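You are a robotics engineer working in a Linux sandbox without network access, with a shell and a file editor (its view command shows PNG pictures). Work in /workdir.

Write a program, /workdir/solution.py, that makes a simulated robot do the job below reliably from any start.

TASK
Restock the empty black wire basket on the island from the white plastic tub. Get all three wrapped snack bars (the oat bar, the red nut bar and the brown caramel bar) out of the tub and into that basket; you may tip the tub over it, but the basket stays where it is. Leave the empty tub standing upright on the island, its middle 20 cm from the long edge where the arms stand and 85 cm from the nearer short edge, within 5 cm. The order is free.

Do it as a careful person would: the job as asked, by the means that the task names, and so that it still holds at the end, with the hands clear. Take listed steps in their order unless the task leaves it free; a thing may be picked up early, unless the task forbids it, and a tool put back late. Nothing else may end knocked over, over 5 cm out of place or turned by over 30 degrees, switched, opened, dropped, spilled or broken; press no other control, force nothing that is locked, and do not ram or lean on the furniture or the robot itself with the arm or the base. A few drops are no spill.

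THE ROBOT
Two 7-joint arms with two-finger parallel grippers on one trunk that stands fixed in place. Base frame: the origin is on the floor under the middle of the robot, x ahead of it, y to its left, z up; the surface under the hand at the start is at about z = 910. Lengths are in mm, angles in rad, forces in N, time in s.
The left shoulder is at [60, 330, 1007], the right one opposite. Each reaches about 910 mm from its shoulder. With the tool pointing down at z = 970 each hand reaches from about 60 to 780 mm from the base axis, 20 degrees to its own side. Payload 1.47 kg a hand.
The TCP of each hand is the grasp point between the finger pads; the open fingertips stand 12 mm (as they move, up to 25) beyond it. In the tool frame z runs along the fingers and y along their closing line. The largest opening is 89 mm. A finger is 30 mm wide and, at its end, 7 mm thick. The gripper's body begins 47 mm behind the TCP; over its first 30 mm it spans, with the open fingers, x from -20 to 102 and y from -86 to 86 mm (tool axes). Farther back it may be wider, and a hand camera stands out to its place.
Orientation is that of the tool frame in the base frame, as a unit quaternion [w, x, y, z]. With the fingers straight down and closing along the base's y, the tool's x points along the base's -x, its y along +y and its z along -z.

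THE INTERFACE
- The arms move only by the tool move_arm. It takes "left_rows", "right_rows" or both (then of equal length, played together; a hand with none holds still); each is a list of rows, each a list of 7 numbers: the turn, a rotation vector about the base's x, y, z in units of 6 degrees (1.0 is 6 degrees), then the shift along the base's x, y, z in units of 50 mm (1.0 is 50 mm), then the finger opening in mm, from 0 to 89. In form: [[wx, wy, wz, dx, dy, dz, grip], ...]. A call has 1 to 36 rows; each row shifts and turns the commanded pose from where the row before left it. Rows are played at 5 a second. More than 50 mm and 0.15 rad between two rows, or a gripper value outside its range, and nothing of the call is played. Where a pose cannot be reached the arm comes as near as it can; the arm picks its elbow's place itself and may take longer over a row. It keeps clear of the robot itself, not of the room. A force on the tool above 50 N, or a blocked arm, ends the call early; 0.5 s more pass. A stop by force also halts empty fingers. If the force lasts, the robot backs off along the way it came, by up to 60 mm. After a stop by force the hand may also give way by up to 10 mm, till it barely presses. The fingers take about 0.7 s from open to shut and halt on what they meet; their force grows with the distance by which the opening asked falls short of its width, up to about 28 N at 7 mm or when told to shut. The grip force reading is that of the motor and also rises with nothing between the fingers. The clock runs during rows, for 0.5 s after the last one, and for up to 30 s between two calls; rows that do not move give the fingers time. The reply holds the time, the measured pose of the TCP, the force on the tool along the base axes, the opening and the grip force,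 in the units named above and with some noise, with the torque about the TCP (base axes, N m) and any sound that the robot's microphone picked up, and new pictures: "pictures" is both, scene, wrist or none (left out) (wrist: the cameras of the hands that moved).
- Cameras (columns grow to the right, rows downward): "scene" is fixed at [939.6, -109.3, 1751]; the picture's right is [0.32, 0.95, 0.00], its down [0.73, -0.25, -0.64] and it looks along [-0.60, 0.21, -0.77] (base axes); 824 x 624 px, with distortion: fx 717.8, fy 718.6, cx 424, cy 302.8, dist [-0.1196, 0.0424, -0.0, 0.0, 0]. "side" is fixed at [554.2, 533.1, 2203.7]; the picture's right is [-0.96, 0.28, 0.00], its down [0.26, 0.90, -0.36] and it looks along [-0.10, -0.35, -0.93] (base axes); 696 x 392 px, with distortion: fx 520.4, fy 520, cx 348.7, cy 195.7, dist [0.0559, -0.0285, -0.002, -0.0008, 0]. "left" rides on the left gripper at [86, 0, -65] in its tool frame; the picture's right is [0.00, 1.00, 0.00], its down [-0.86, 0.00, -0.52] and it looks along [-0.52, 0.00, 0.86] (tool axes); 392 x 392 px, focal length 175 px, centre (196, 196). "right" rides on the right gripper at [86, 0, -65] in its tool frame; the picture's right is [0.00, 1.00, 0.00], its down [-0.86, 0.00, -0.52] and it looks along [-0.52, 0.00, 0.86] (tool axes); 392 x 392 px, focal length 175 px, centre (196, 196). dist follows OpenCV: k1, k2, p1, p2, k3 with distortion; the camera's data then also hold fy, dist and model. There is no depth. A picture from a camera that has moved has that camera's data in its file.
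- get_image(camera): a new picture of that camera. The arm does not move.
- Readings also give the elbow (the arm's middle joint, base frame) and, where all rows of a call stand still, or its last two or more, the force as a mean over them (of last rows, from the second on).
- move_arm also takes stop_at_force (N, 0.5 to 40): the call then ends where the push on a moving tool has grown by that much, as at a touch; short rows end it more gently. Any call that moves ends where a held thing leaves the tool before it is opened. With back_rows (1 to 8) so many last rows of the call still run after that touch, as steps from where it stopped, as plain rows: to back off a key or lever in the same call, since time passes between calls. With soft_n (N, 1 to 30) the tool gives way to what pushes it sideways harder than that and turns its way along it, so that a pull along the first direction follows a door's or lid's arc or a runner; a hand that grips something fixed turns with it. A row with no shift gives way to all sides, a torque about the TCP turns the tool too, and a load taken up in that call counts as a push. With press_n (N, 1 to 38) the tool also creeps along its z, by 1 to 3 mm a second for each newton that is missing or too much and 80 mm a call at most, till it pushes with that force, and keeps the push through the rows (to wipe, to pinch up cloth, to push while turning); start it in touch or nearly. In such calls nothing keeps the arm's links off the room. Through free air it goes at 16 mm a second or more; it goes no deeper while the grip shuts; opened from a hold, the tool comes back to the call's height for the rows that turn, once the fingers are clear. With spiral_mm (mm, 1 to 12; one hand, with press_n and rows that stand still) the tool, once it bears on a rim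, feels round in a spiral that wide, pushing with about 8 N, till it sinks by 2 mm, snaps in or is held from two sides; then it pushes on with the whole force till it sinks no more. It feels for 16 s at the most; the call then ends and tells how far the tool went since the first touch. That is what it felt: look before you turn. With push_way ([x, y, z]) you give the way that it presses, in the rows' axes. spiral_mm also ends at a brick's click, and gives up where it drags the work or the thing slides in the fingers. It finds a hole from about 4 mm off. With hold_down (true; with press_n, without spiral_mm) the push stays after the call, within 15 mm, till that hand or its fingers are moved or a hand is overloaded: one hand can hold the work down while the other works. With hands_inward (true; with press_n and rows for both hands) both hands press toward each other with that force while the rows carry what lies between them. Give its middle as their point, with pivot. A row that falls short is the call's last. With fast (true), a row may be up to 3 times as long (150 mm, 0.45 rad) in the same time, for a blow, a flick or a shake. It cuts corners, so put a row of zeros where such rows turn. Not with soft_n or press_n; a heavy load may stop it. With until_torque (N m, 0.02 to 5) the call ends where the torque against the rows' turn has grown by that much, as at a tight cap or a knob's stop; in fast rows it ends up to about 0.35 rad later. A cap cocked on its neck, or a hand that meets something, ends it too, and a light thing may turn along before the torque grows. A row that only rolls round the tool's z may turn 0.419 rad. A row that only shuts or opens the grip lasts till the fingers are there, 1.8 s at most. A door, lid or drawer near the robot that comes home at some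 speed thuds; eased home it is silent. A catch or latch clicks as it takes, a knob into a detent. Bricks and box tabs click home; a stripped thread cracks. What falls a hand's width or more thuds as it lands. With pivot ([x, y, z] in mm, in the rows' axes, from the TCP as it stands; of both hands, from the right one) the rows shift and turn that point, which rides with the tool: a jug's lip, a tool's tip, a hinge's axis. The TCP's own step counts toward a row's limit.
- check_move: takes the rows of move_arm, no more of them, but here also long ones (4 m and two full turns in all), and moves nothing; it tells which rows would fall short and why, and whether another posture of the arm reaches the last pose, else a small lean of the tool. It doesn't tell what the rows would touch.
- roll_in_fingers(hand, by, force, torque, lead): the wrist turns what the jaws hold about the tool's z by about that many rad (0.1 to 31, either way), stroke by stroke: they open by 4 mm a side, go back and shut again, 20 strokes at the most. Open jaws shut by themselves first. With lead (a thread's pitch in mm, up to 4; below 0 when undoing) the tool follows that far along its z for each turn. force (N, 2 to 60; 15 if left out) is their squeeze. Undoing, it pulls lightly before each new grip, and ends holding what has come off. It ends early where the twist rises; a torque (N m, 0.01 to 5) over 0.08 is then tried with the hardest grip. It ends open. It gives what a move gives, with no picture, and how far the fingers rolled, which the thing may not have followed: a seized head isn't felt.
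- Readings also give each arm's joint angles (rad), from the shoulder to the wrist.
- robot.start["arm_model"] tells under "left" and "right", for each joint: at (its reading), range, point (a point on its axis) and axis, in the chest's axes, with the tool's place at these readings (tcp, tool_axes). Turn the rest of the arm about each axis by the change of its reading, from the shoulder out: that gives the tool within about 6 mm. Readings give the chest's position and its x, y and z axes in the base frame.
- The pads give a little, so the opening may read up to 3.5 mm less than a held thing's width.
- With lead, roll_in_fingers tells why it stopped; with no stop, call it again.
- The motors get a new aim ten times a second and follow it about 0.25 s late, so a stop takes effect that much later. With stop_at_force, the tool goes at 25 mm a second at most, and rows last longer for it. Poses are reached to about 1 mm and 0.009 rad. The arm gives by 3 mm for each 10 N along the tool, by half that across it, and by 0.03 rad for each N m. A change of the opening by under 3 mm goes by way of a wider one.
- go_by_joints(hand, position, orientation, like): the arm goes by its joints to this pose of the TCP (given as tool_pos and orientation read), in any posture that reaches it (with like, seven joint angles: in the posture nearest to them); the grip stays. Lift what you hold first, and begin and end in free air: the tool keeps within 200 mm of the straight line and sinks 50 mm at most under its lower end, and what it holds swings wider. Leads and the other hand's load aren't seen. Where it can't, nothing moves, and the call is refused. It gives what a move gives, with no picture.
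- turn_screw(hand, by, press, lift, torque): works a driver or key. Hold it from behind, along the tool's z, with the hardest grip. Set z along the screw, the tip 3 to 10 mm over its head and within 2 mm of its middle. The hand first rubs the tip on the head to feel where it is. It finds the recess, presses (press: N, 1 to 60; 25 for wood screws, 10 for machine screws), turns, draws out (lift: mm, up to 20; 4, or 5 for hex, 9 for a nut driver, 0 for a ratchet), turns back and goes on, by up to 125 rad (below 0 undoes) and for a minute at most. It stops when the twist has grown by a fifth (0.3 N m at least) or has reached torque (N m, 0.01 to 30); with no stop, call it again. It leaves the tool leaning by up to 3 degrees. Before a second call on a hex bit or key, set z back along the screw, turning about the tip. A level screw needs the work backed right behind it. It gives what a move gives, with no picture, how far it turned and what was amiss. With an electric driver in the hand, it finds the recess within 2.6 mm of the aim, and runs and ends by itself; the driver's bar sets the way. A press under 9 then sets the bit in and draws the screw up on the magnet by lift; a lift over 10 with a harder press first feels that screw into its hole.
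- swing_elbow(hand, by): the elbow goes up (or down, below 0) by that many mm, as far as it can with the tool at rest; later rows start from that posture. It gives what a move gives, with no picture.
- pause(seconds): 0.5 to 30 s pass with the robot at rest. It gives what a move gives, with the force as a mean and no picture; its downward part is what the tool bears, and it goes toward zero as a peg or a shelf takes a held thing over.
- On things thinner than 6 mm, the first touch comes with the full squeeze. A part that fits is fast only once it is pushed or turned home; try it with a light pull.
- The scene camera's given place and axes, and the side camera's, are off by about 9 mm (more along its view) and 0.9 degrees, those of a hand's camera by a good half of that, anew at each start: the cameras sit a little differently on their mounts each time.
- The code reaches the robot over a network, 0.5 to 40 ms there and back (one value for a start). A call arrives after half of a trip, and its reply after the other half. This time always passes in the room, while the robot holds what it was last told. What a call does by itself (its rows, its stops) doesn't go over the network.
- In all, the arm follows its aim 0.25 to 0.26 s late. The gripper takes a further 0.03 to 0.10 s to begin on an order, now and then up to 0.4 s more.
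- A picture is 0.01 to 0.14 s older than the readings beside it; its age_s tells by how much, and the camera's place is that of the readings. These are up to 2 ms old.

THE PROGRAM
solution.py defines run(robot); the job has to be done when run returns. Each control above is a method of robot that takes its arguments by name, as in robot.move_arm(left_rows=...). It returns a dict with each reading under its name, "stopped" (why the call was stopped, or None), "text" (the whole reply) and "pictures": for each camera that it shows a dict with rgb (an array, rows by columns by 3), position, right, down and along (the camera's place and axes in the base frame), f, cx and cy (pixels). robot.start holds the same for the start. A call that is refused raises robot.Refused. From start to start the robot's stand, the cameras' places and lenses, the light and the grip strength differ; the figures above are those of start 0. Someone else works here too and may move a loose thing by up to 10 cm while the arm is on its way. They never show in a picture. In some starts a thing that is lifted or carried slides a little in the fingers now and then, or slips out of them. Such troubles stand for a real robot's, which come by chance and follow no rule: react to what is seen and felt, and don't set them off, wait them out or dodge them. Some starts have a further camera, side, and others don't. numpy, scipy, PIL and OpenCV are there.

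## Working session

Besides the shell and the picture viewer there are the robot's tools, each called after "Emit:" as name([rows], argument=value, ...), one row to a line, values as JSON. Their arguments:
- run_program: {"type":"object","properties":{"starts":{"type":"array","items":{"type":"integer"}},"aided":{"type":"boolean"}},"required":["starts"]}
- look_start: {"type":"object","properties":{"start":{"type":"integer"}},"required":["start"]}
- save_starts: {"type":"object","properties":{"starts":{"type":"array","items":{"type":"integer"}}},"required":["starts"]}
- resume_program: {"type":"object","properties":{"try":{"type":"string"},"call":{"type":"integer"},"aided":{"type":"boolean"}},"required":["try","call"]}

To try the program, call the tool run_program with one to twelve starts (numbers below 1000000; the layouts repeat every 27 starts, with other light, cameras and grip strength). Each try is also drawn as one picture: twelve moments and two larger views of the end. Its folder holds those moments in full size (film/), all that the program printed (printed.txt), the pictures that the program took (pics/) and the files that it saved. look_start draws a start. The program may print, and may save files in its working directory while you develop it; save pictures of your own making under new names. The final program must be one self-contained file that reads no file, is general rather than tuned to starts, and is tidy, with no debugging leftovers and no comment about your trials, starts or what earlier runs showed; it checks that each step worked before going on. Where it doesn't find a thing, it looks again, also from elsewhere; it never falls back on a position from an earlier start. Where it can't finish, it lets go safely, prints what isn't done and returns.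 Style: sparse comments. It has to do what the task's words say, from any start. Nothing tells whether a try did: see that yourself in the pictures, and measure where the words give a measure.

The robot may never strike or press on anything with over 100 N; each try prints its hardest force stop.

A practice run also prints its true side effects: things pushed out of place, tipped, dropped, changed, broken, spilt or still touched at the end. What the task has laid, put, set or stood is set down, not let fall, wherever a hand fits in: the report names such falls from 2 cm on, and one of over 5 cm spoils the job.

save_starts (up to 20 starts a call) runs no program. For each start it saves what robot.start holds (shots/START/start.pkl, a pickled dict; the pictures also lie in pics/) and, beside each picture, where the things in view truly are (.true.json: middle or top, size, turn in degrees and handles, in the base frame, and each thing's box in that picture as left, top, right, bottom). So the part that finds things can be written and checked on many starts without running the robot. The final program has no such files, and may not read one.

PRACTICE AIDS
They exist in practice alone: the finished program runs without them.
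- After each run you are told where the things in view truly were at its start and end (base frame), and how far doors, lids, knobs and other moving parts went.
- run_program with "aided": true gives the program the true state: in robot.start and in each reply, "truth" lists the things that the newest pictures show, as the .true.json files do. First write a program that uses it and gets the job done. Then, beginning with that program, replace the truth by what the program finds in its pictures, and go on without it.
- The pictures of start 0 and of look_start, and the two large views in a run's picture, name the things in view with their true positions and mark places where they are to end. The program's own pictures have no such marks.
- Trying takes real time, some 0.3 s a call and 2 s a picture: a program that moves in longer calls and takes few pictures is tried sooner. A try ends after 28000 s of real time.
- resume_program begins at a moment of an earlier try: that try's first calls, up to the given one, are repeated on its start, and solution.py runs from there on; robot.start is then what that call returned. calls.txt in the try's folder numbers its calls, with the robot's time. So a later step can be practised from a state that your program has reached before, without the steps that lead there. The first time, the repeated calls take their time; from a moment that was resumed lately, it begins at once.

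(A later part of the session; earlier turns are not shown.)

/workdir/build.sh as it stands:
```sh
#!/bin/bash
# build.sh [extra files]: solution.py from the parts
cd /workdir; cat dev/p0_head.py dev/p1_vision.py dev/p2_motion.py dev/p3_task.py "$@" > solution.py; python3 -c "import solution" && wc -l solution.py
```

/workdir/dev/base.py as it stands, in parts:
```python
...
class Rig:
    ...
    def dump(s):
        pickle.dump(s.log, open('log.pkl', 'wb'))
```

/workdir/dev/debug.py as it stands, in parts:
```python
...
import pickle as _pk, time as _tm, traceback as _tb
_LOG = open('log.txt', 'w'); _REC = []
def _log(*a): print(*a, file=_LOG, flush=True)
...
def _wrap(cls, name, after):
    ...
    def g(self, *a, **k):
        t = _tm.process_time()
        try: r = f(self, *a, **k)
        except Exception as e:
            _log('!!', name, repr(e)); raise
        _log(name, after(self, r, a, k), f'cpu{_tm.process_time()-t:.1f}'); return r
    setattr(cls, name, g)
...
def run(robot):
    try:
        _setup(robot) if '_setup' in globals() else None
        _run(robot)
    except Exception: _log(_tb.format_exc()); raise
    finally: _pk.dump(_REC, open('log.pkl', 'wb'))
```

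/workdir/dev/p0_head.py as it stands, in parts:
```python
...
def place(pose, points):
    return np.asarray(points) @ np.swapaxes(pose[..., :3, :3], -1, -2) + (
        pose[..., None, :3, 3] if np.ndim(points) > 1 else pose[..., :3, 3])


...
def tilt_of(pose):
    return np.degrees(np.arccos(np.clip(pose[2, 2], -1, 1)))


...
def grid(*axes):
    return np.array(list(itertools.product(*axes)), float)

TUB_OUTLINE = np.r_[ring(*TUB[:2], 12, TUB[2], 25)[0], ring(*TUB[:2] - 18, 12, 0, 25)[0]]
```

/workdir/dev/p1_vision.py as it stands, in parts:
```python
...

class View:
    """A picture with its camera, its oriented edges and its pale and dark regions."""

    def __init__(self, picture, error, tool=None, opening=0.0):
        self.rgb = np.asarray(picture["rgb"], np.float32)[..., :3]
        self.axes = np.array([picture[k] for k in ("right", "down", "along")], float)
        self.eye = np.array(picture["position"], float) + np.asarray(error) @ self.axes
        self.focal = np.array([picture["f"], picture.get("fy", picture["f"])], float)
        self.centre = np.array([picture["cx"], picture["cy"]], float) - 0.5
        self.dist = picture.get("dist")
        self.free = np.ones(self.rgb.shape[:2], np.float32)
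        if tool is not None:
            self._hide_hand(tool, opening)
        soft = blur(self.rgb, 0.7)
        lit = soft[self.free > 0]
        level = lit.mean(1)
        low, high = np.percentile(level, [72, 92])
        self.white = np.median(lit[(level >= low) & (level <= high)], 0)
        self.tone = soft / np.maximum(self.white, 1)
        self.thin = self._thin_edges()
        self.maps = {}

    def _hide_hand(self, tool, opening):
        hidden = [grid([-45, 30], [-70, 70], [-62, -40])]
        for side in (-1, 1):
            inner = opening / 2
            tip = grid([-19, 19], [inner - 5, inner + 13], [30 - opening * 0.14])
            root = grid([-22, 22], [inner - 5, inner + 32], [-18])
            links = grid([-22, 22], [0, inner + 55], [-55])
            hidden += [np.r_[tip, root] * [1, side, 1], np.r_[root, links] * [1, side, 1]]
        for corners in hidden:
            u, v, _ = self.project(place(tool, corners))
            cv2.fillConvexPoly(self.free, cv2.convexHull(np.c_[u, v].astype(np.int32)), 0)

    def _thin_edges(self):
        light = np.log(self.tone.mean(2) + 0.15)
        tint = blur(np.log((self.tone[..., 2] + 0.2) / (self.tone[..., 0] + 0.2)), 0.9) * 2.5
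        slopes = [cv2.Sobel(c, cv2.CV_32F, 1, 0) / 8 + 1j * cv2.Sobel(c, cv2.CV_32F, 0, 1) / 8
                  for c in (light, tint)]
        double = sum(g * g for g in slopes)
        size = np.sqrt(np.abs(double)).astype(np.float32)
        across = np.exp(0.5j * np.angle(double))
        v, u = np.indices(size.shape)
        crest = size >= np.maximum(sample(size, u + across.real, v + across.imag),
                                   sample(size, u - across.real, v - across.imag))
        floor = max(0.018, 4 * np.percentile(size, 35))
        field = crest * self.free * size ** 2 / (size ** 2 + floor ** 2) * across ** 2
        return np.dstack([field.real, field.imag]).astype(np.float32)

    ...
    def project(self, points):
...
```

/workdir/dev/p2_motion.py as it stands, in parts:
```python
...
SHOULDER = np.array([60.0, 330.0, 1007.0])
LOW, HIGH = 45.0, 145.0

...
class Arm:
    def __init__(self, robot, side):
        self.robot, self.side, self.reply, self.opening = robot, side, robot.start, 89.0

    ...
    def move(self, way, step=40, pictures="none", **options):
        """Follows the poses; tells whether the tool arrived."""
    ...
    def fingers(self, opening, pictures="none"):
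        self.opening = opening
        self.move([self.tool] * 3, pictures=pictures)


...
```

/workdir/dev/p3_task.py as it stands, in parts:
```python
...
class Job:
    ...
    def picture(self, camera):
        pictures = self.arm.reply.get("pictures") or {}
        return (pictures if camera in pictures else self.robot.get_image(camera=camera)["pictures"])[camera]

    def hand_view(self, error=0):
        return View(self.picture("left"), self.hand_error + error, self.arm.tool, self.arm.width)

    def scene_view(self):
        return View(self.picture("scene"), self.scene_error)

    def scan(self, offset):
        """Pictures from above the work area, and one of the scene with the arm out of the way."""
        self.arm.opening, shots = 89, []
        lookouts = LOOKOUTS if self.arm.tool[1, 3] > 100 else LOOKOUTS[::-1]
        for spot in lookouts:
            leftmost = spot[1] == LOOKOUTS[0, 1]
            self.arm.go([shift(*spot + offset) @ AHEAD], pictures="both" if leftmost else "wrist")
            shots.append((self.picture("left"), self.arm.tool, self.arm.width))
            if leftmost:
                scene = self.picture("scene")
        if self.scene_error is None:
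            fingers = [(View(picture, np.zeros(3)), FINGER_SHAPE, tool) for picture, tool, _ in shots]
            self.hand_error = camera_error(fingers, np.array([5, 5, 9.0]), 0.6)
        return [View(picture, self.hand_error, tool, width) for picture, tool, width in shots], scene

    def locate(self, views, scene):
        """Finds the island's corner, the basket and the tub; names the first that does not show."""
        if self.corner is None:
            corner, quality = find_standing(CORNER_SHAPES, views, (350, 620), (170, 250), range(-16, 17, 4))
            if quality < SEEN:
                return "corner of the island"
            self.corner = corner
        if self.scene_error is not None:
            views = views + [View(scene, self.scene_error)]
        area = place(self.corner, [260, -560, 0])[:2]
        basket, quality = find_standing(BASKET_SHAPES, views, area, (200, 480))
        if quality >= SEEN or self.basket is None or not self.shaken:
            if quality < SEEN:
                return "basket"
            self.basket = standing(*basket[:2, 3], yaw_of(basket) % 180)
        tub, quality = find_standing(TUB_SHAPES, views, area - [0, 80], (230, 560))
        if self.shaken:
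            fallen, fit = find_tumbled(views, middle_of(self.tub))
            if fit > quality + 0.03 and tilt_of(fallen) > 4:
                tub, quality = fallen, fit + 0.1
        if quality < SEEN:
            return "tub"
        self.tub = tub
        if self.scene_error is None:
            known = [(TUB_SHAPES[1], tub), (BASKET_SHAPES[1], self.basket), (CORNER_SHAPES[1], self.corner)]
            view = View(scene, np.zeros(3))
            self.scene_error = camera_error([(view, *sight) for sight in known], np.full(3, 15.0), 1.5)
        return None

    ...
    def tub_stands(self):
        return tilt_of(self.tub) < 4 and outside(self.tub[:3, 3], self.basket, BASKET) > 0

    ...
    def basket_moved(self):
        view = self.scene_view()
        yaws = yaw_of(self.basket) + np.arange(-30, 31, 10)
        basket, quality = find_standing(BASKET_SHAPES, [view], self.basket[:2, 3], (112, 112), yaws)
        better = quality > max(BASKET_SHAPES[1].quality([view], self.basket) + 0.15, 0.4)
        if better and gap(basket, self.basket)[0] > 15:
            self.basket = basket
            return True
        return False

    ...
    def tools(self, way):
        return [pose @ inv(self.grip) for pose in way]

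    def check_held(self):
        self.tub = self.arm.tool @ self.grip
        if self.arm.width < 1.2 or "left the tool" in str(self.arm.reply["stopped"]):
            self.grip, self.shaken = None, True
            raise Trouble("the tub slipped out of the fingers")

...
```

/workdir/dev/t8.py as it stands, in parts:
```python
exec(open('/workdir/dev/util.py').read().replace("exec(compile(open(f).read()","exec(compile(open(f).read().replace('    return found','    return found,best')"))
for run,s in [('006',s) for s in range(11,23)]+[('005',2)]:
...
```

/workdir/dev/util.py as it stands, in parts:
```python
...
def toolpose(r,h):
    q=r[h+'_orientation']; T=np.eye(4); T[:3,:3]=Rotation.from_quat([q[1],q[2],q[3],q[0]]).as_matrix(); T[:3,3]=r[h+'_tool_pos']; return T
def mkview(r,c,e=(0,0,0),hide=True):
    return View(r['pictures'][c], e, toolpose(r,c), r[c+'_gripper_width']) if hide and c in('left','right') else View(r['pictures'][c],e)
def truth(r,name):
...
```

```bash
cd /workdir; cut -c1-260 runs/007_start2/log.txt | sed 's/\[(.sna.*//' 
```

```text
move #0 t=2.4 right (269,-480,1260 y180 t180) want (270,-480,1260 y180 t180) ok=True w=88.7 F=[0.3, 0.0, 0.2] q=[1.1, -0.9, -0.5, 1.5, -0.6, 2.4, -2.8] stop=None  
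move #1 t=5.3 left (381,250,1240 y-90 t180) want (380,250,1240 y-90 t180) ok=True w=88.7 F=[0.4, -0.6, -0.1] q=[0.7, -0.3, -0.3, 1.6, -0.1, 1.9, -1.2] stop=None  
move #2 t=8.2 left (470,319,1210 y-1 t155) want (470,320,1210 y-1 t155) ok=True w=88.7 F=[-1.4, -0.2, 0.3] q=[0.3, -0.5, -0.2, 2.0, -0.2, 1.3, 0.1] stop=None  
move #3 t=10.2 left (498,60,1192 y-2 t155) want (500,60,1190 y-1 t155) ok=True w=88.7 F=[-0.7, -0.2, 0.4] q=[0.4, -0.1, 0.2, 1.7, -0.2, 1.2, 0.7] stop=None  
move #4 t=12.7 left (430,-139,1199 y-1 t155) want (430,-140,1200 y-1 t155) ok=True w=88.7 F=[-0.1, 0.3, 1.2] q=[0.7, 0.4, 0.5, 1.1, -0.6, 1.6, 1.1] stop=None  
   find_standing (367,645,910 y0 t0) q=0.91
   find_standing (600,302,910 y90 t0) q=0.58
   find_standing (598,20,910 y90 t0) q=0.63
locate None tub (598,20,910 y90 t0) cpu3.2
survey corner (367,645,910 y0 t0) basket (600,302,910 y90 t0) tub (598,20,910 y90 t0) goal [ 569. -205.] bars ['red(550,20,910 y90 t0)', 'oat(585,-2,910 y90 t0)', 'bro(615,40,910 y90 t0)'] errs [ 4.8 -1.3  8.9] [-0.  7. 16.] cpu4.5
reaches True 4 end (597,-76,1013 y-2 t159) stretch 668 cpu0.0
choose_grip (-96,0,58 y-92 t159) 50 cpu0.0
move #5 t=19.8 left (569,-82,1042 y-2 t159) want (570,-82,1043 y-2 t159) ok=True w=50.0 F=[0.0, -0.3, -0.6] q=[0.5, 0.5, 0.4, 1.3, -0.5, 1.3, 0.9] stop=None  
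   find_standing (599,18,910 y90 t0) q=0.54
move #6 t=24.1 left (601,-77,968 y-2 t159) want (598,-78,968 y-2 t159) ok=True w=50.0 F=[1.2, -0.3, 1.2] q=[0.5, 0.6, 0.3, 1.3, -0.6, 1.1, 1.0] stop=None  
move #7 t=25.6 left (600,-78,968 y-2 t159) want (601,-77,968 y-2 t159) ok=True w=2.9 F=[0.0, -0.9, -0.3] q=[0.5, 0.6, 0.3, 1.3, -0.6, 1.1, 1.0] stop=None  
take None tub (599,18,910 y90 t0) cpu0.9
reaches True 21 end (603,114,1113 y-2 t159) stretch 686 cpu0.0
move #8 t=27.2 left (600,-78,1012 y-2 t160) want (600,-78,1013 y-2 t159) ok=True w=2.9 F=[0.8, -0.7, -4.3] q=[0.5, 0.6, 0.3, 1.2, -0.5, 1.2, 0.9] stop=None  
   track_held (-25,-91,57 y-92 t158) q=0.74
convey tub (595,17,957 y90 t2) slid [ 0. -1. -4.] 2deg cpu0.4
   find_standing (600,301,910 y89 t0) q=0.59
basket_moved False tub (595,17,957 y90 t2) cpu0.2
move #9 t=30.7 left (603,25,1111 y-2 t158) want (603,25,1109 y-2 t158) ok=True w=3.3 F=[0.1, -0.3, -3.2] q=[0.4, 0.3, 0.3, 1.4, -0.4, 1.3, 0.7] stop=None  
   track_held (-25,-90,61 y-92 t158) q=0.81
convey tub (601,121,1054 y89 t1) slid [-0.  0. -1.] 2deg cpu0.4
   find_standing (600,334,910 y89 t0) q=0.25
basket_moved False tub (601,121,1054 y89 t1) cpu0.3
move #10 t=34.0 left (603,113,1109 y-2 t158) want (603,114,1111 y-2 t158) ok=True w=3.3 F=[0.4, 0.5, -2.3] q=[0.2, 0.1, 0.3, 1.6, -0.3, 1.2, 0.6] stop=None  
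   track_held (-25,-90,62 y-92 t158) q=0.81
convey tub (600,210,1053 y90 t0) slid [-0. -0.  1.] 2deg cpu0.4
   find_standing (602,301,910 y95 t0) q=0.18
basket_moved False tub (600,210,1053 y90 t0) cpu0.3
move #11 t=36.9 left (603,148,1164 y9 t149) want (603,147,1164 y9 t149) ok=True w=2.7 F=[-0.5, -1.1, -3.0] q=[0.0, -0.0, 0.2, 1.7, 0.3, 1.0, 0.2] stop=None  
   track_held (-25,-90,63 y-91 t158) q=0.68
convey tub (601,203,1066 y90 t30) slid [ 0. -0.  2.] 2deg cpu0.3
move #12 t=39.4 left (602,213,1147 y18 t124) want (602,213,1147 y18 t124) ok=True w=2.7 F=[-0.2, -0.4, -2.8] q=[-0.1, -0.1, -0.0, 1.9, 1.0, 1.1, -0.3] stop=None  
   track_held (-25,-90,63 y-91 t159) q=0.63
convey tub (601,212,1034 y90 t60) slid [0. 0. 2.] 1deg cpu0.4
move #13 t=41.9 left (604,273,1123 y20 t100) want (602,274,1123 y20 t100) ok=True w=2.7 F=[-0.1, 0.3, -2.4] q=[-0.2, 0.1, -0.2, 2.0, 1.4, 1.5, -0.5] stop=None  
   track_held (-23,-91,63 y-91 t160) q=0.61
convey tub (602,224,1021 y90 t84) slid [ 1. -1.  1.] 1deg cpu0.4
move #14 t=45.4 left (601,357,1120 y19 t74) want (602,357,1119 y19 t74) ok=True w=2.7 F=[0.6, -0.2, -2.2] q=[-0.4, 0.4, -0.2, 1.9, 1.7, 1.9, -0.5] stop=None  
   track_held (-23,-91,64 y-91 t161) q=0.55
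convey tub (600,265,1054 y-90 t112) slid [ 1. -1.  2.] 1deg cpu0.3
move #15 t=47.5 left (602,339,1211 y18 t74) want (601,339,1212 y18 t74) ok=True w=2.7 F=[0.8, -0.1, -1.6] q=[-0.4, 0.2, -0.2, 1.9, 1.8, 1.9, -0.4] stop=None  
   track_held (-23,-91,64 y-91 t161) q=0.52
convey tub (600,247,1144 y-92 t111) slid [ 0. -0.  2.] 2deg cpu0.3
move #16 t=54.3 left (602,113,1118 y-1 t161) want (602,114,1116 y-1 t161) ok=True w=2.7 F=[-0.9, 1.2, -2.3] q=[0.2, 0.2, 0.3, 1.5, -0.3, 1.2, 0.5] stop=None  
   track_held (-26,-90,67 y-91 t159) q=0.79
convey tub (598,208,1053 y90 t2) slid [-1. -0.  5.] 1deg cpu0.4
reaches True 32 end (475,-232,1017 y-76 t159) stretch 656 cpu0.0
move #17 t=56.9 left (601,112,1116 y-2 t159) want (601,112,1118 y-2 t159) ok=True w=2.7 F=[-0.5, -0.1, -1.5] q=[0.2, 0.1, 0.3, 1.5, -0.3, 1.2, 0.6] stop=None  
   track_held (-26,-90,67 y-91 t159) q=0.77
convey tub (599,209,1054 y90 t0) slid [-2. -0.  5.] 1deg cpu0.4
move #18 t=59.7 left (552,-11,1118 y-25 t160) want (553,-12,1117 y-26 t159) ok=True w=2.7 F=[0.0, 0.1, -1.2] q=[0.3, 0.2, 0.4, 1.5, -0.3, 1.2, 0.3] stop=None  
   track_held (-26,-89,64 y-92 t159) q=0.81
convey tub (586,78,1058 y66 t1) slid [-2.  0.  3.] 2deg cpu0.4
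move #19 t=63.8 left (505,-135,1014 y-53 t159) want (505,-136,1014 y-53 t159) ok=True w=3.6 F=[-0.1, -0.1, -1.5] q=[0.4, 0.3, 0.5, 1.6, -0.3, 0.9, 0.1] stop=None  
   track_held (-57,-89,89 y-92 t156) q=0.83
convey tub (569,-54,922 y39 t2) slid [-31.   0.  28.] 3deg cpu0.4
move #20 t=66.9 left (477,-250,1047 y-77 t156) want (477,-250,1048 y-77 t156) ok=True w=3.6 F=[-0.1, -0.3, -1.8] q=[0.6, 0.6, 0.6, 1.2, -0.3, 1.0, -0.2] stop=None  
   track_held (-55,-87,94 y-92 t158) q=0.86
convey tub (569,-210,949 y15 t3) slid [-31.   1.  33.] 3deg cpu0.4
move #21 t=69.3 left (476,-250,1023 y-77 t156) want (477,-250,987 y-77 t156) ok=False w=0.1 F=[-1.1, 0.7, 0.2] q=[0.6, 0.6, 0.6, 1.3, -0.4, 0.9, -0.2] stop=stopped in row 7 (left hand): the held thing left the tool; the commanded pose is now the measured one  
!! set_down Trouble('the tub slipped out of the fingers')
move #22 t=70.8 left (458,-223,1148 y-77 t157) want (459,-221,1150 y-77 t156) ok=True w=0.1 F=[0.4, 0.2, -0.4] q=[0.6, 0.5, 0.6, 1.0, -0.3, 1.2, -0.2] stop=None  
move #23 t=73.3 left (431,-138,1202 y-1 t155) want (430,-140,1200 y-1 t155) ok=True w=88.9 F=[-0.2, 0.9, 0.7] q=[0.8, 0.3, 0.4, 1.1, -0.5, 1.6, 1.1] stop=None  
move #24 t=75.1 left (499,61,1189 y-1 t155) want (500,60,1190 y-1 t155) ok=True w=88.9 F=[0.0, 0.2, -0.3] q=[0.5, -0.1, 0.2, 1.7, -0.2, 1.2, 0.7] stop=None  
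move #25 t=77.0 left (471,320,1213 y-1 t155) want (470,320,1210 y-1 t155) ok=True w=88.9 F=[-0.5, -0.3, 0.1] q=[0.3, -0.5, -0.2, 2.0, -0.2, 1.3, 0.1] stop=None  
   find_standing (599,301,910 y90 t0) q=0.56
   find_standing (565,-205,910 y15 t0) q=0.60
   find_tumbled (567,-208,907 y-165 t3) q=0.67
locate None tub (565,-205,910 y15 t0) cpu6.6
survey corner (367,645,910 y0 t0) basket (599,301,910 y90 t0) tub (565,-205,910 y15 t0) goal [ 569. -205.] bars ['red(542,343,910 y90 t0)', 'bro(625,340,910 y96 t0)', 'oat(582,343,910 y90 t0)'] errs [ 4.8 -1.3  8.9] [-0.  7. 16.] cpu7.3
```

```bash
cd /workdir; python3 - <<'EOF'
s=open('dev/p1_vision.py').read()
s=s.replace('''    def __init__(self, picture, error, tool=None, opening=0.0):''','''    def __init__(self, picture, error, hidden=()):''')
s=s.replace('''        if tool is not None:
            self._hide_hand(tool, opening)
''','''        for corners in hidden:
            u, v, _ = self.project(corners)
            cv2.fillConvexPoly(self.free, cv2.convexHull(np.c_[u, v].astype(np.int32)), 0)
''')
a=s.index("    def _hide_hand"); b=s.index("    def _thin_edges")
s=s[:a]+s[b:]
s=s.replace('''class View:
    """A picture with its camera, its oriented edges and its pale and dark regions."""
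''','''def hand_hulls(tool, opening):
    """Convex parts of the hand that its own camera sees."""
    hulls, inner = [grid([-45, 30], [-70, 70], [-62, -40])], opening / 2
    for side in (-1, 1):
        tip = grid([-19, 19], [inner - 5, inner + 13], [30 - opening * 0.14])
        root = grid([-22, 22], [inner - 5, inner + 32], [-18])
        links = grid([-22, 22], [0, inner + 55], [-55])
        hulls += [np.r_[tip, root] * [1, side, 1], np.r_[root, links] * [1, side, 1]]
    return [place(tool, hull) for hull in hulls]


class View:
    """A picture with its camera, its oriented edges and its pale and dark regions, less what is hidden."""
''')
open('dev/p1_vision.py','w').write(s)
t=open('dev/p3_task.py').read()
t=t.replace("self.hand_error + error, self.arm.tool, self.arm.width)","self.hand_error + error, hand_hulls(self.arm.tool, self.arm.width))")
t=t.replace("View(picture, self.hand_error, tool, width)","View(picture, self.hand_error, hand_hulls(tool, width))")
t=t.replace('''    def scene_view(self):
        return View(self.picture("scene"), self.scene_error)
''','''    def scene_view(self, *hidden):
        tool = self.arm.tool
        body = [grid([-42, 42], [-52, 52], [-280, -50]), grid([0, 102], [-25, 25], [-95, -47])]
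        return View(self.picture("scene"), self.scene_error, [*hidden, *(place(tool, part) for part in body)])
''')
t=t.replace('''        view = self.scene_view()
        yaws''','''        view = self.scene_view(place(self.tub, TUB_OUTLINE * 1.05))
        yaws''')
t=t.replace("tilt_of(fallen) > 4","tilt_of(fallen) > 6").replace("tilt_of(self.tub) < 4","tilt_of(self.tub) < 6")
open('dev/p3_task.py','w').write(t)
m=open('dev/p2_motion.py').read()
m=m.replace("LOW, HIGH = 45.0, 145.0","LOW, HIGH = 38.0, 145.0")
open('dev/p2_motion.py','w').write(m)
u=open('dev/util.py').read()
u=u.replace("View(r['pictures'][c], e, toolpose(r,c), r[c+'_gripper_width'])","View(r['pictures'][c], e, hand_hulls(toolpose(r,c), r[c+'_gripper_width']))")
open('dev/util.py','w').write(u)
EOF
cat > dev/inject.py <<'EOF'

import os as _os
_PLAN = eval(open('/workdir/dev/inject.txt').read()) if False else __PLAN__
def _setup(robot):
    key = int(_os.getcwd().split('start')[-1].split('/')[0]) if 'start' in _os.getcwd() else None
    _log('cwd', _os.getcwd(), key)
    at = _PLAN.get(key); count = [0]; f = Job.convey
    def convey(self, leg):
        count[0] += 1
        if at and count[0] == int(at):
            n = max(1, int(round(len(leg) * ((at % 1) or 1))))
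            self.arm.move(self.tools(leg[:n]), 20)
            self.arm.fingers(14); self.arm.fingers(14); self.arm.fingers(0, 'both'); _log('INJECTED', at)
            self.check_held()
        return f(self, leg)
    Job.convey = convey
EOF
./build.sh dev/debug.py
```

```text
908 solution.py
```

Emit:
run_program(starts=[23,24,25,26,27,28,29,30,31,32], aided=true)

```text
start 23: the program ran to its end; ended at 83 s after 33 calls; force stops 0; side effects: none; picture: runs/008_start23/film.png
truly, at the start (base frame, mm): snack bar middle [586.0, -4.0, 924.0], turned 92.0 degrees; cookie basket top [600.0, 300.0, 915.0], turned 90.0 degrees; snack bar middle [618.0, 45.0, 924.0], turned 92.0 degrees; snack bar middle [551.0, 20.0, 924.0], turned 90.0 degrees; white tub middle [599.0, 20.0, 952.0], turned 90.0 degrees; island snack end top [560.0, -800.0, 910.0], turned 90.0 degrees; cookie basket middle [600.0, 300.0, 955.0], turned 90.0 degrees
truly, at the end (base frame, mm): snack bar middle [583.0, 359.0, 925.0], turned -90.0 degrees; cookie basket top [600.0, 300.0, 915.0], turned 90.0 degrees; snack bar middle [623.0, 344.0, 925.0], turned -91.0 degrees; snack bar middle [547.0, 355.0, 925.0], turned -88.0 degrees; white tub middle [566.0, -227.0, 952.0], turned 15.0 degrees; island snack end top [560.0, -800.0, 910.0], turned 90.0 degrees; cookie basket middle [600.0, 300.0, 955.0], turned 90.0 degrees

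start 24: the program ran to its end; ended at 81 s after 31 calls; force stops 0; side effects: none; picture: runs/008_start24/film.png
truly, at the start (base frame, mm): snack bar middle [586.0, -4.0, 924.0], turned 92.0 degrees; cookie basket top [600.0, 300.0, 915.0], turned 90.0 degrees; snack bar middle [618.0, 45.0, 924.0], turned 92.0 degrees; snack bar middle [551.0, 20.0, 924.0], turned 90.0 degrees; white tub middle [599.0, 20.0, 952.0], turned 90.0 degrees; cookie basket middle [600.0, 300.0, 955.0], turned 90.0 degrees
truly, at the end (base frame, mm): snack bar middle [581.0, 343.0, 925.0], turned -91.0 degrees; cookie basket top [600.0, 300.0, 915.0], turned 90.0 degrees; snack bar middle [622.0, 338.0, 925.0], turned -91.0 degrees; snack bar middle [543.0, 339.0, 925.0], turned -89.0 degrees; white tub middle [567.0, -219.0, 952.0], turned 15.0 degrees; island snack end top [560.0, -800.0, 910.0], turned 90.0 degrees; cookie basket middle [600.0, 300.0, 955.0], turned 90.0 degrees

start 25: the program ran to its end; ended at 80 s after 31 calls; force stops 0; side effects: none; picture: runs/008_start25/film.png
truly, at the start (base frame, mm): snack bar middle [586.0, -5.0, 924.0], turned 92.0 degrees; cookie basket top [600.0, 300.0, 915.0], turned 90.0 degrees; snack bar middle [618.0, 45.0, 924.0], turned 92.0 degrees; snack bar middle [551.0, 20.0, 924.0], turned 90.0 degrees; white tub middle [599.0, 20.0, 952.0], turned 90.0 degrees
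truly, at the end (base frame, mm): snack bar middle [592.0, 349.0, 925.0], turned -90.0 degrees; cookie basket top [600.0, 300.0, 915.0], turned 90.0 degrees; snack bar middle [626.0, 337.0, 925.0], turned -91.0 degrees; snack bar middle [550.0, 344.0, 925.0], turned -80.0 degrees; white tub middle [571.0, -209.0, 952.0], turned 15.0 degrees; island snack end top [560.0, -800.0, 910.0], turned 90.0 degrees; cookie basket middle [600.0, 300.0, 955.0], turned 90.0 degrees

start 26: the program ran to its end; ended at 87 s after 33 calls; force stops 0; side effects: none; picture: runs/008_start26/film.png
truly, at the start (base frame, mm): snack bar middle [586.0, -4.0, 924.0], turned 92.0 degrees; cookie basket top [600.0, 300.0, 915.0], turned 90.0 degrees; snack bar middle [618.0, 45.0, 924.0], turned 92.0 degrees; snack bar middle [551.0, 20.0, 924.0], turned 90.0 degrees; white tub middle [599.0, 20.0, 952.0], turned 90.0 degrees; island snack end top [560.0, -800.0, 910.0], turned 90.0 degrees; cookie basket middle [600.0, 300.0, 955.0], turned 90.0 degrees
truly, at the end (base frame, mm): snack bar middle [598.0, 332.0, 925.0], turned -86.0 degrees; cookie basket top [600.0, 300.0, 915.0], turned 90.0 degrees; snack bar middle [633.0, 331.0, 925.0], turned -87.0 degrees; snack bar middle [557.0, 328.0, 925.0], turned -87.0 degrees; white tub middle [569.0, -211.0, 952.0], turned 15.0 degrees; island snack end top [560.0, -800.0, 910.0], turned 90.0 degrees; cookie basket middle [600.0, 300.0, 955.0], turned 90.0 degrees

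start 27: the program ran to its end; ended at 110 s after 41 calls; force stops 0; side effects: none; picture: runs/008_start27/film.png
truly, at the start (base frame, mm): snack bar middle [536.0, -5.0, 924.0], turned 92.0 degrees; cookie basket top [550.0, 300.0, 915.0], turned 90.0 degrees; snack bar middle [568.0, 45.0, 924.0], turned 92.0 degrees; snack bar middle [501.0, 20.0, 924.0], turned 90.0 degrees; white tub middle [549.0, 20.0, 952.0], turned 90.0 degrees
truly, at the end (base frame, mm): snack bar middle [531.0, 338.0, 925.0], turned -91.0 degrees; cookie basket top [550.0, 300.0, 915.0], turned 90.0 degrees; snack bar middle [567.0, 339.0, 925.0], turned -93.0 degrees; snack bar middle [489.0, 338.0, 925.0], turned -90.0 degrees; white tub middle [523.0, -204.0, 952.0], turned 17.0 degrees; island snack end top [510.0, -800.0, 910.0], turned 90.0 degrees; cookie basket middle [550.0, 300.0, 955.0], turned 90.0 degrees; wrapped cup sleeve middle [880.0, 290.0, 1187.0], turned 90.0 degrees; wrapped cup sleeve middle [915.0, 400.0, 1195.0], turned 90.0 degrees
the tub slipped out of the fingers

start 28: the program ran to its end; ended at 80 s after 33 calls; force stops 0; side effects: none; picture: runs/008_start28/film.png
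truly, at the start (base frame, mm): snack bar middle [586.0, -54.0, 924.0], turned 92.0 degrees; cookie basket top [600.0, 250.0, 915.0], turned 90.0 degrees; snack bar middle [618.0, -5.0, 924.0], turned 92.0 degrees; snack bar middle [551.0, -30.0, 924.0], turned 90.0 degrees; white tub middle [599.0, -30.0, 952.0], turned 90.0 degrees; cookie basket middle [600.0, 250.0, 955.0], turned 90.0 degrees
truly, at the end (base frame, mm): snack bar middle [575.0, 291.0, 925.0], turned -88.0 degrees; cookie basket top [600.0, 250.0, 915.0], turned 90.0 degrees; snack bar middle [621.0, 295.0, 925.0], turned -84.0 degrees; snack bar middle [540.0, 291.0, 925.0], turned -89.0 degrees; white tub middle [572.0, -257.0, 952.0], turned -1.0 degrees; island snack end top [560.0, -850.0, 910.0], turned 90.0 degrees; cookie basket middle [600.0, 250.0, 955.0], turned 90.0 degrees

start 29: the program ran to its end; ended at 83 s after 30 calls; force stops 0; side effects: none; picture: runs/008_start29/film.png
truly, at the start (base frame, mm): snack bar middle [586.0, -4.0, 924.0], turned 92.0 degrees; cookie basket top [600.0, 300.0, 915.0], turned 90.0 degrees; snack bar middle [618.0, 45.0, 924.0], turned 92.0 degrees; snack bar middle [551.0, 20.0, 924.0], turned 90.0 degrees; white tub middle [599.0, 20.0, 952.0], turned 90.0 degrees; island snack end top [560.0, -800.0, 910.0], turned 90.0 degrees
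truly, at the end (base frame, mm): snack bar middle [585.0, 335.0, 925.0], turned -92.0 degrees; cookie basket top [600.0, 300.0, 915.0], turned 90.0 degrees; snack bar middle [622.0, 334.0, 925.0], turned -93.0 degrees; snack bar middle [550.0, 334.0, 925.0], turned -92.0 degrees; white tub middle [561.0, -212.0, 952.0], turned 16.0 degrees; island snack end top [560.0, -800.0, 910.0], turned 90.0 degrees; cookie basket middle [600.0, 300.0, 955.0], turned 90.0 degrees

start 30: the program ran to its end; ended at 78 s after 30 calls; force stops 0; side effects: none; picture: runs/008_start30/film.png
truly, at the start (base frame, mm): snack bar middle [536.0, -5.0, 924.0], turned 92.0 degrees; cookie basket top [550.0, 300.0, 915.0], turned 90.0 degrees; snack bar middle [568.0, 45.0, 924.0], turned 92.0 degrees; snack bar middle [501.0, 20.0, 924.0], turned 90.0 degrees; white tub middle [549.0, 20.0, 952.0], turned 90.0 degrees; cookie basket middle [550.0, 300.0, 955.0], turned 90.0 degrees
truly, at the end (base frame, mm): snack bar middle [529.0, 342.0, 925.0], turned -86.0 degrees; cookie basket top [550.0, 300.0, 915.0], turned 90.0 degrees; snack bar middle [572.0, 342.0, 925.0], turned -88.0 degrees; snack bar middle [493.0, 338.0, 925.0], turned -86.0 degrees; white tub middle [524.0, -212.0, 952.0], turned 15.0 degrees; island snack end top [510.0, -800.0, 910.0], turned 90.0 degrees; cookie basket middle [550.0, 300.0, 955.0], turned 90.0 degrees; wrapped cup sleeve middle [880.0, 290.0, 1187.0], turned 90.0 degrees

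start 31: the program ran to its end; ended at 78 s after 29 calls; force stops 0; side effects: none; picture: runs/008_start31/film.png
truly, at the start (base frame, mm): snack bar middle [586.0, -55.0, 924.0], turned 92.0 degrees; cookie basket top [600.0, 250.0, 915.0], turned 90.0 degrees; snack bar middle [618.0, -5.0, 924.0], turned 92.0 degrees; snack bar middle [551.0, -30.0, 924.0], turned 90.0 degrees; white tub middle [599.0, -30.0, 952.0], turned 90.0 degrees; island snack end top [560.0, -850.0, 910.0], turned 90.0 degrees; cookie basket middle [600.0, 250.0, 955.0], turned 90.0 degrees
truly, at the end (base frame, mm): snack bar middle [587.0, 288.0, 925.0], turned -90.0 degrees; cookie basket top [600.0, 250.0, 915.0], turned 90.0 degrees; snack bar middle [626.0, 285.0, 925.0], turned -89.0 degrees; snack bar middle [550.0, 283.0, 925.0], turned -90.0 degrees; white tub middle [566.0, -253.0, 952.0], turned 15.0 degrees; island snack end top [560.0, -850.0, 910.0], turned 90.0 degrees; cookie basket middle [600.0, 250.0, 955.0], turned 90.0 degrees
the tub slipped out of the fingers

start 32: the program ran to its end; ended at 82 s after 30 calls; force stops 0; side effects: none; picture: runs/008_start32/film.png
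truly, at the start (base frame, mm): snack bar middle [586.0, -5.0, 924.0], turned 92.0 degrees; cookie basket top [600.0, 300.0, 915.0], turned 90.0 degrees; snack bar middle [618.0, 45.0, 924.0], turned 92.0 degrees; snack bar middle [551.0, 20.0, 924.0], turned 90.0 degrees; white tub middle [599.0, 20.0, 952.0], turned 90.0 degrees
truly, at the end (base frame, mm): snack bar middle [577.0, 336.0, 925.0], turned -85.0 degrees; cookie basket top [600.0, 300.0, 915.0], turned 90.0 degrees; snack bar middle [617.0, 334.0, 925.0], turned -87.0 degrees; snack bar middle [541.0, 326.0, 925.0], turned -88.0 degrees; white tub middle [569.0, -219.0, 952.0], turned 15.0 degrees; island snack end top [560.0, -800.0, 910.0], turned 90.0 degrees; cookie basket middle [600.0, 300.0, 955.0], turned 90.0 degrees
```

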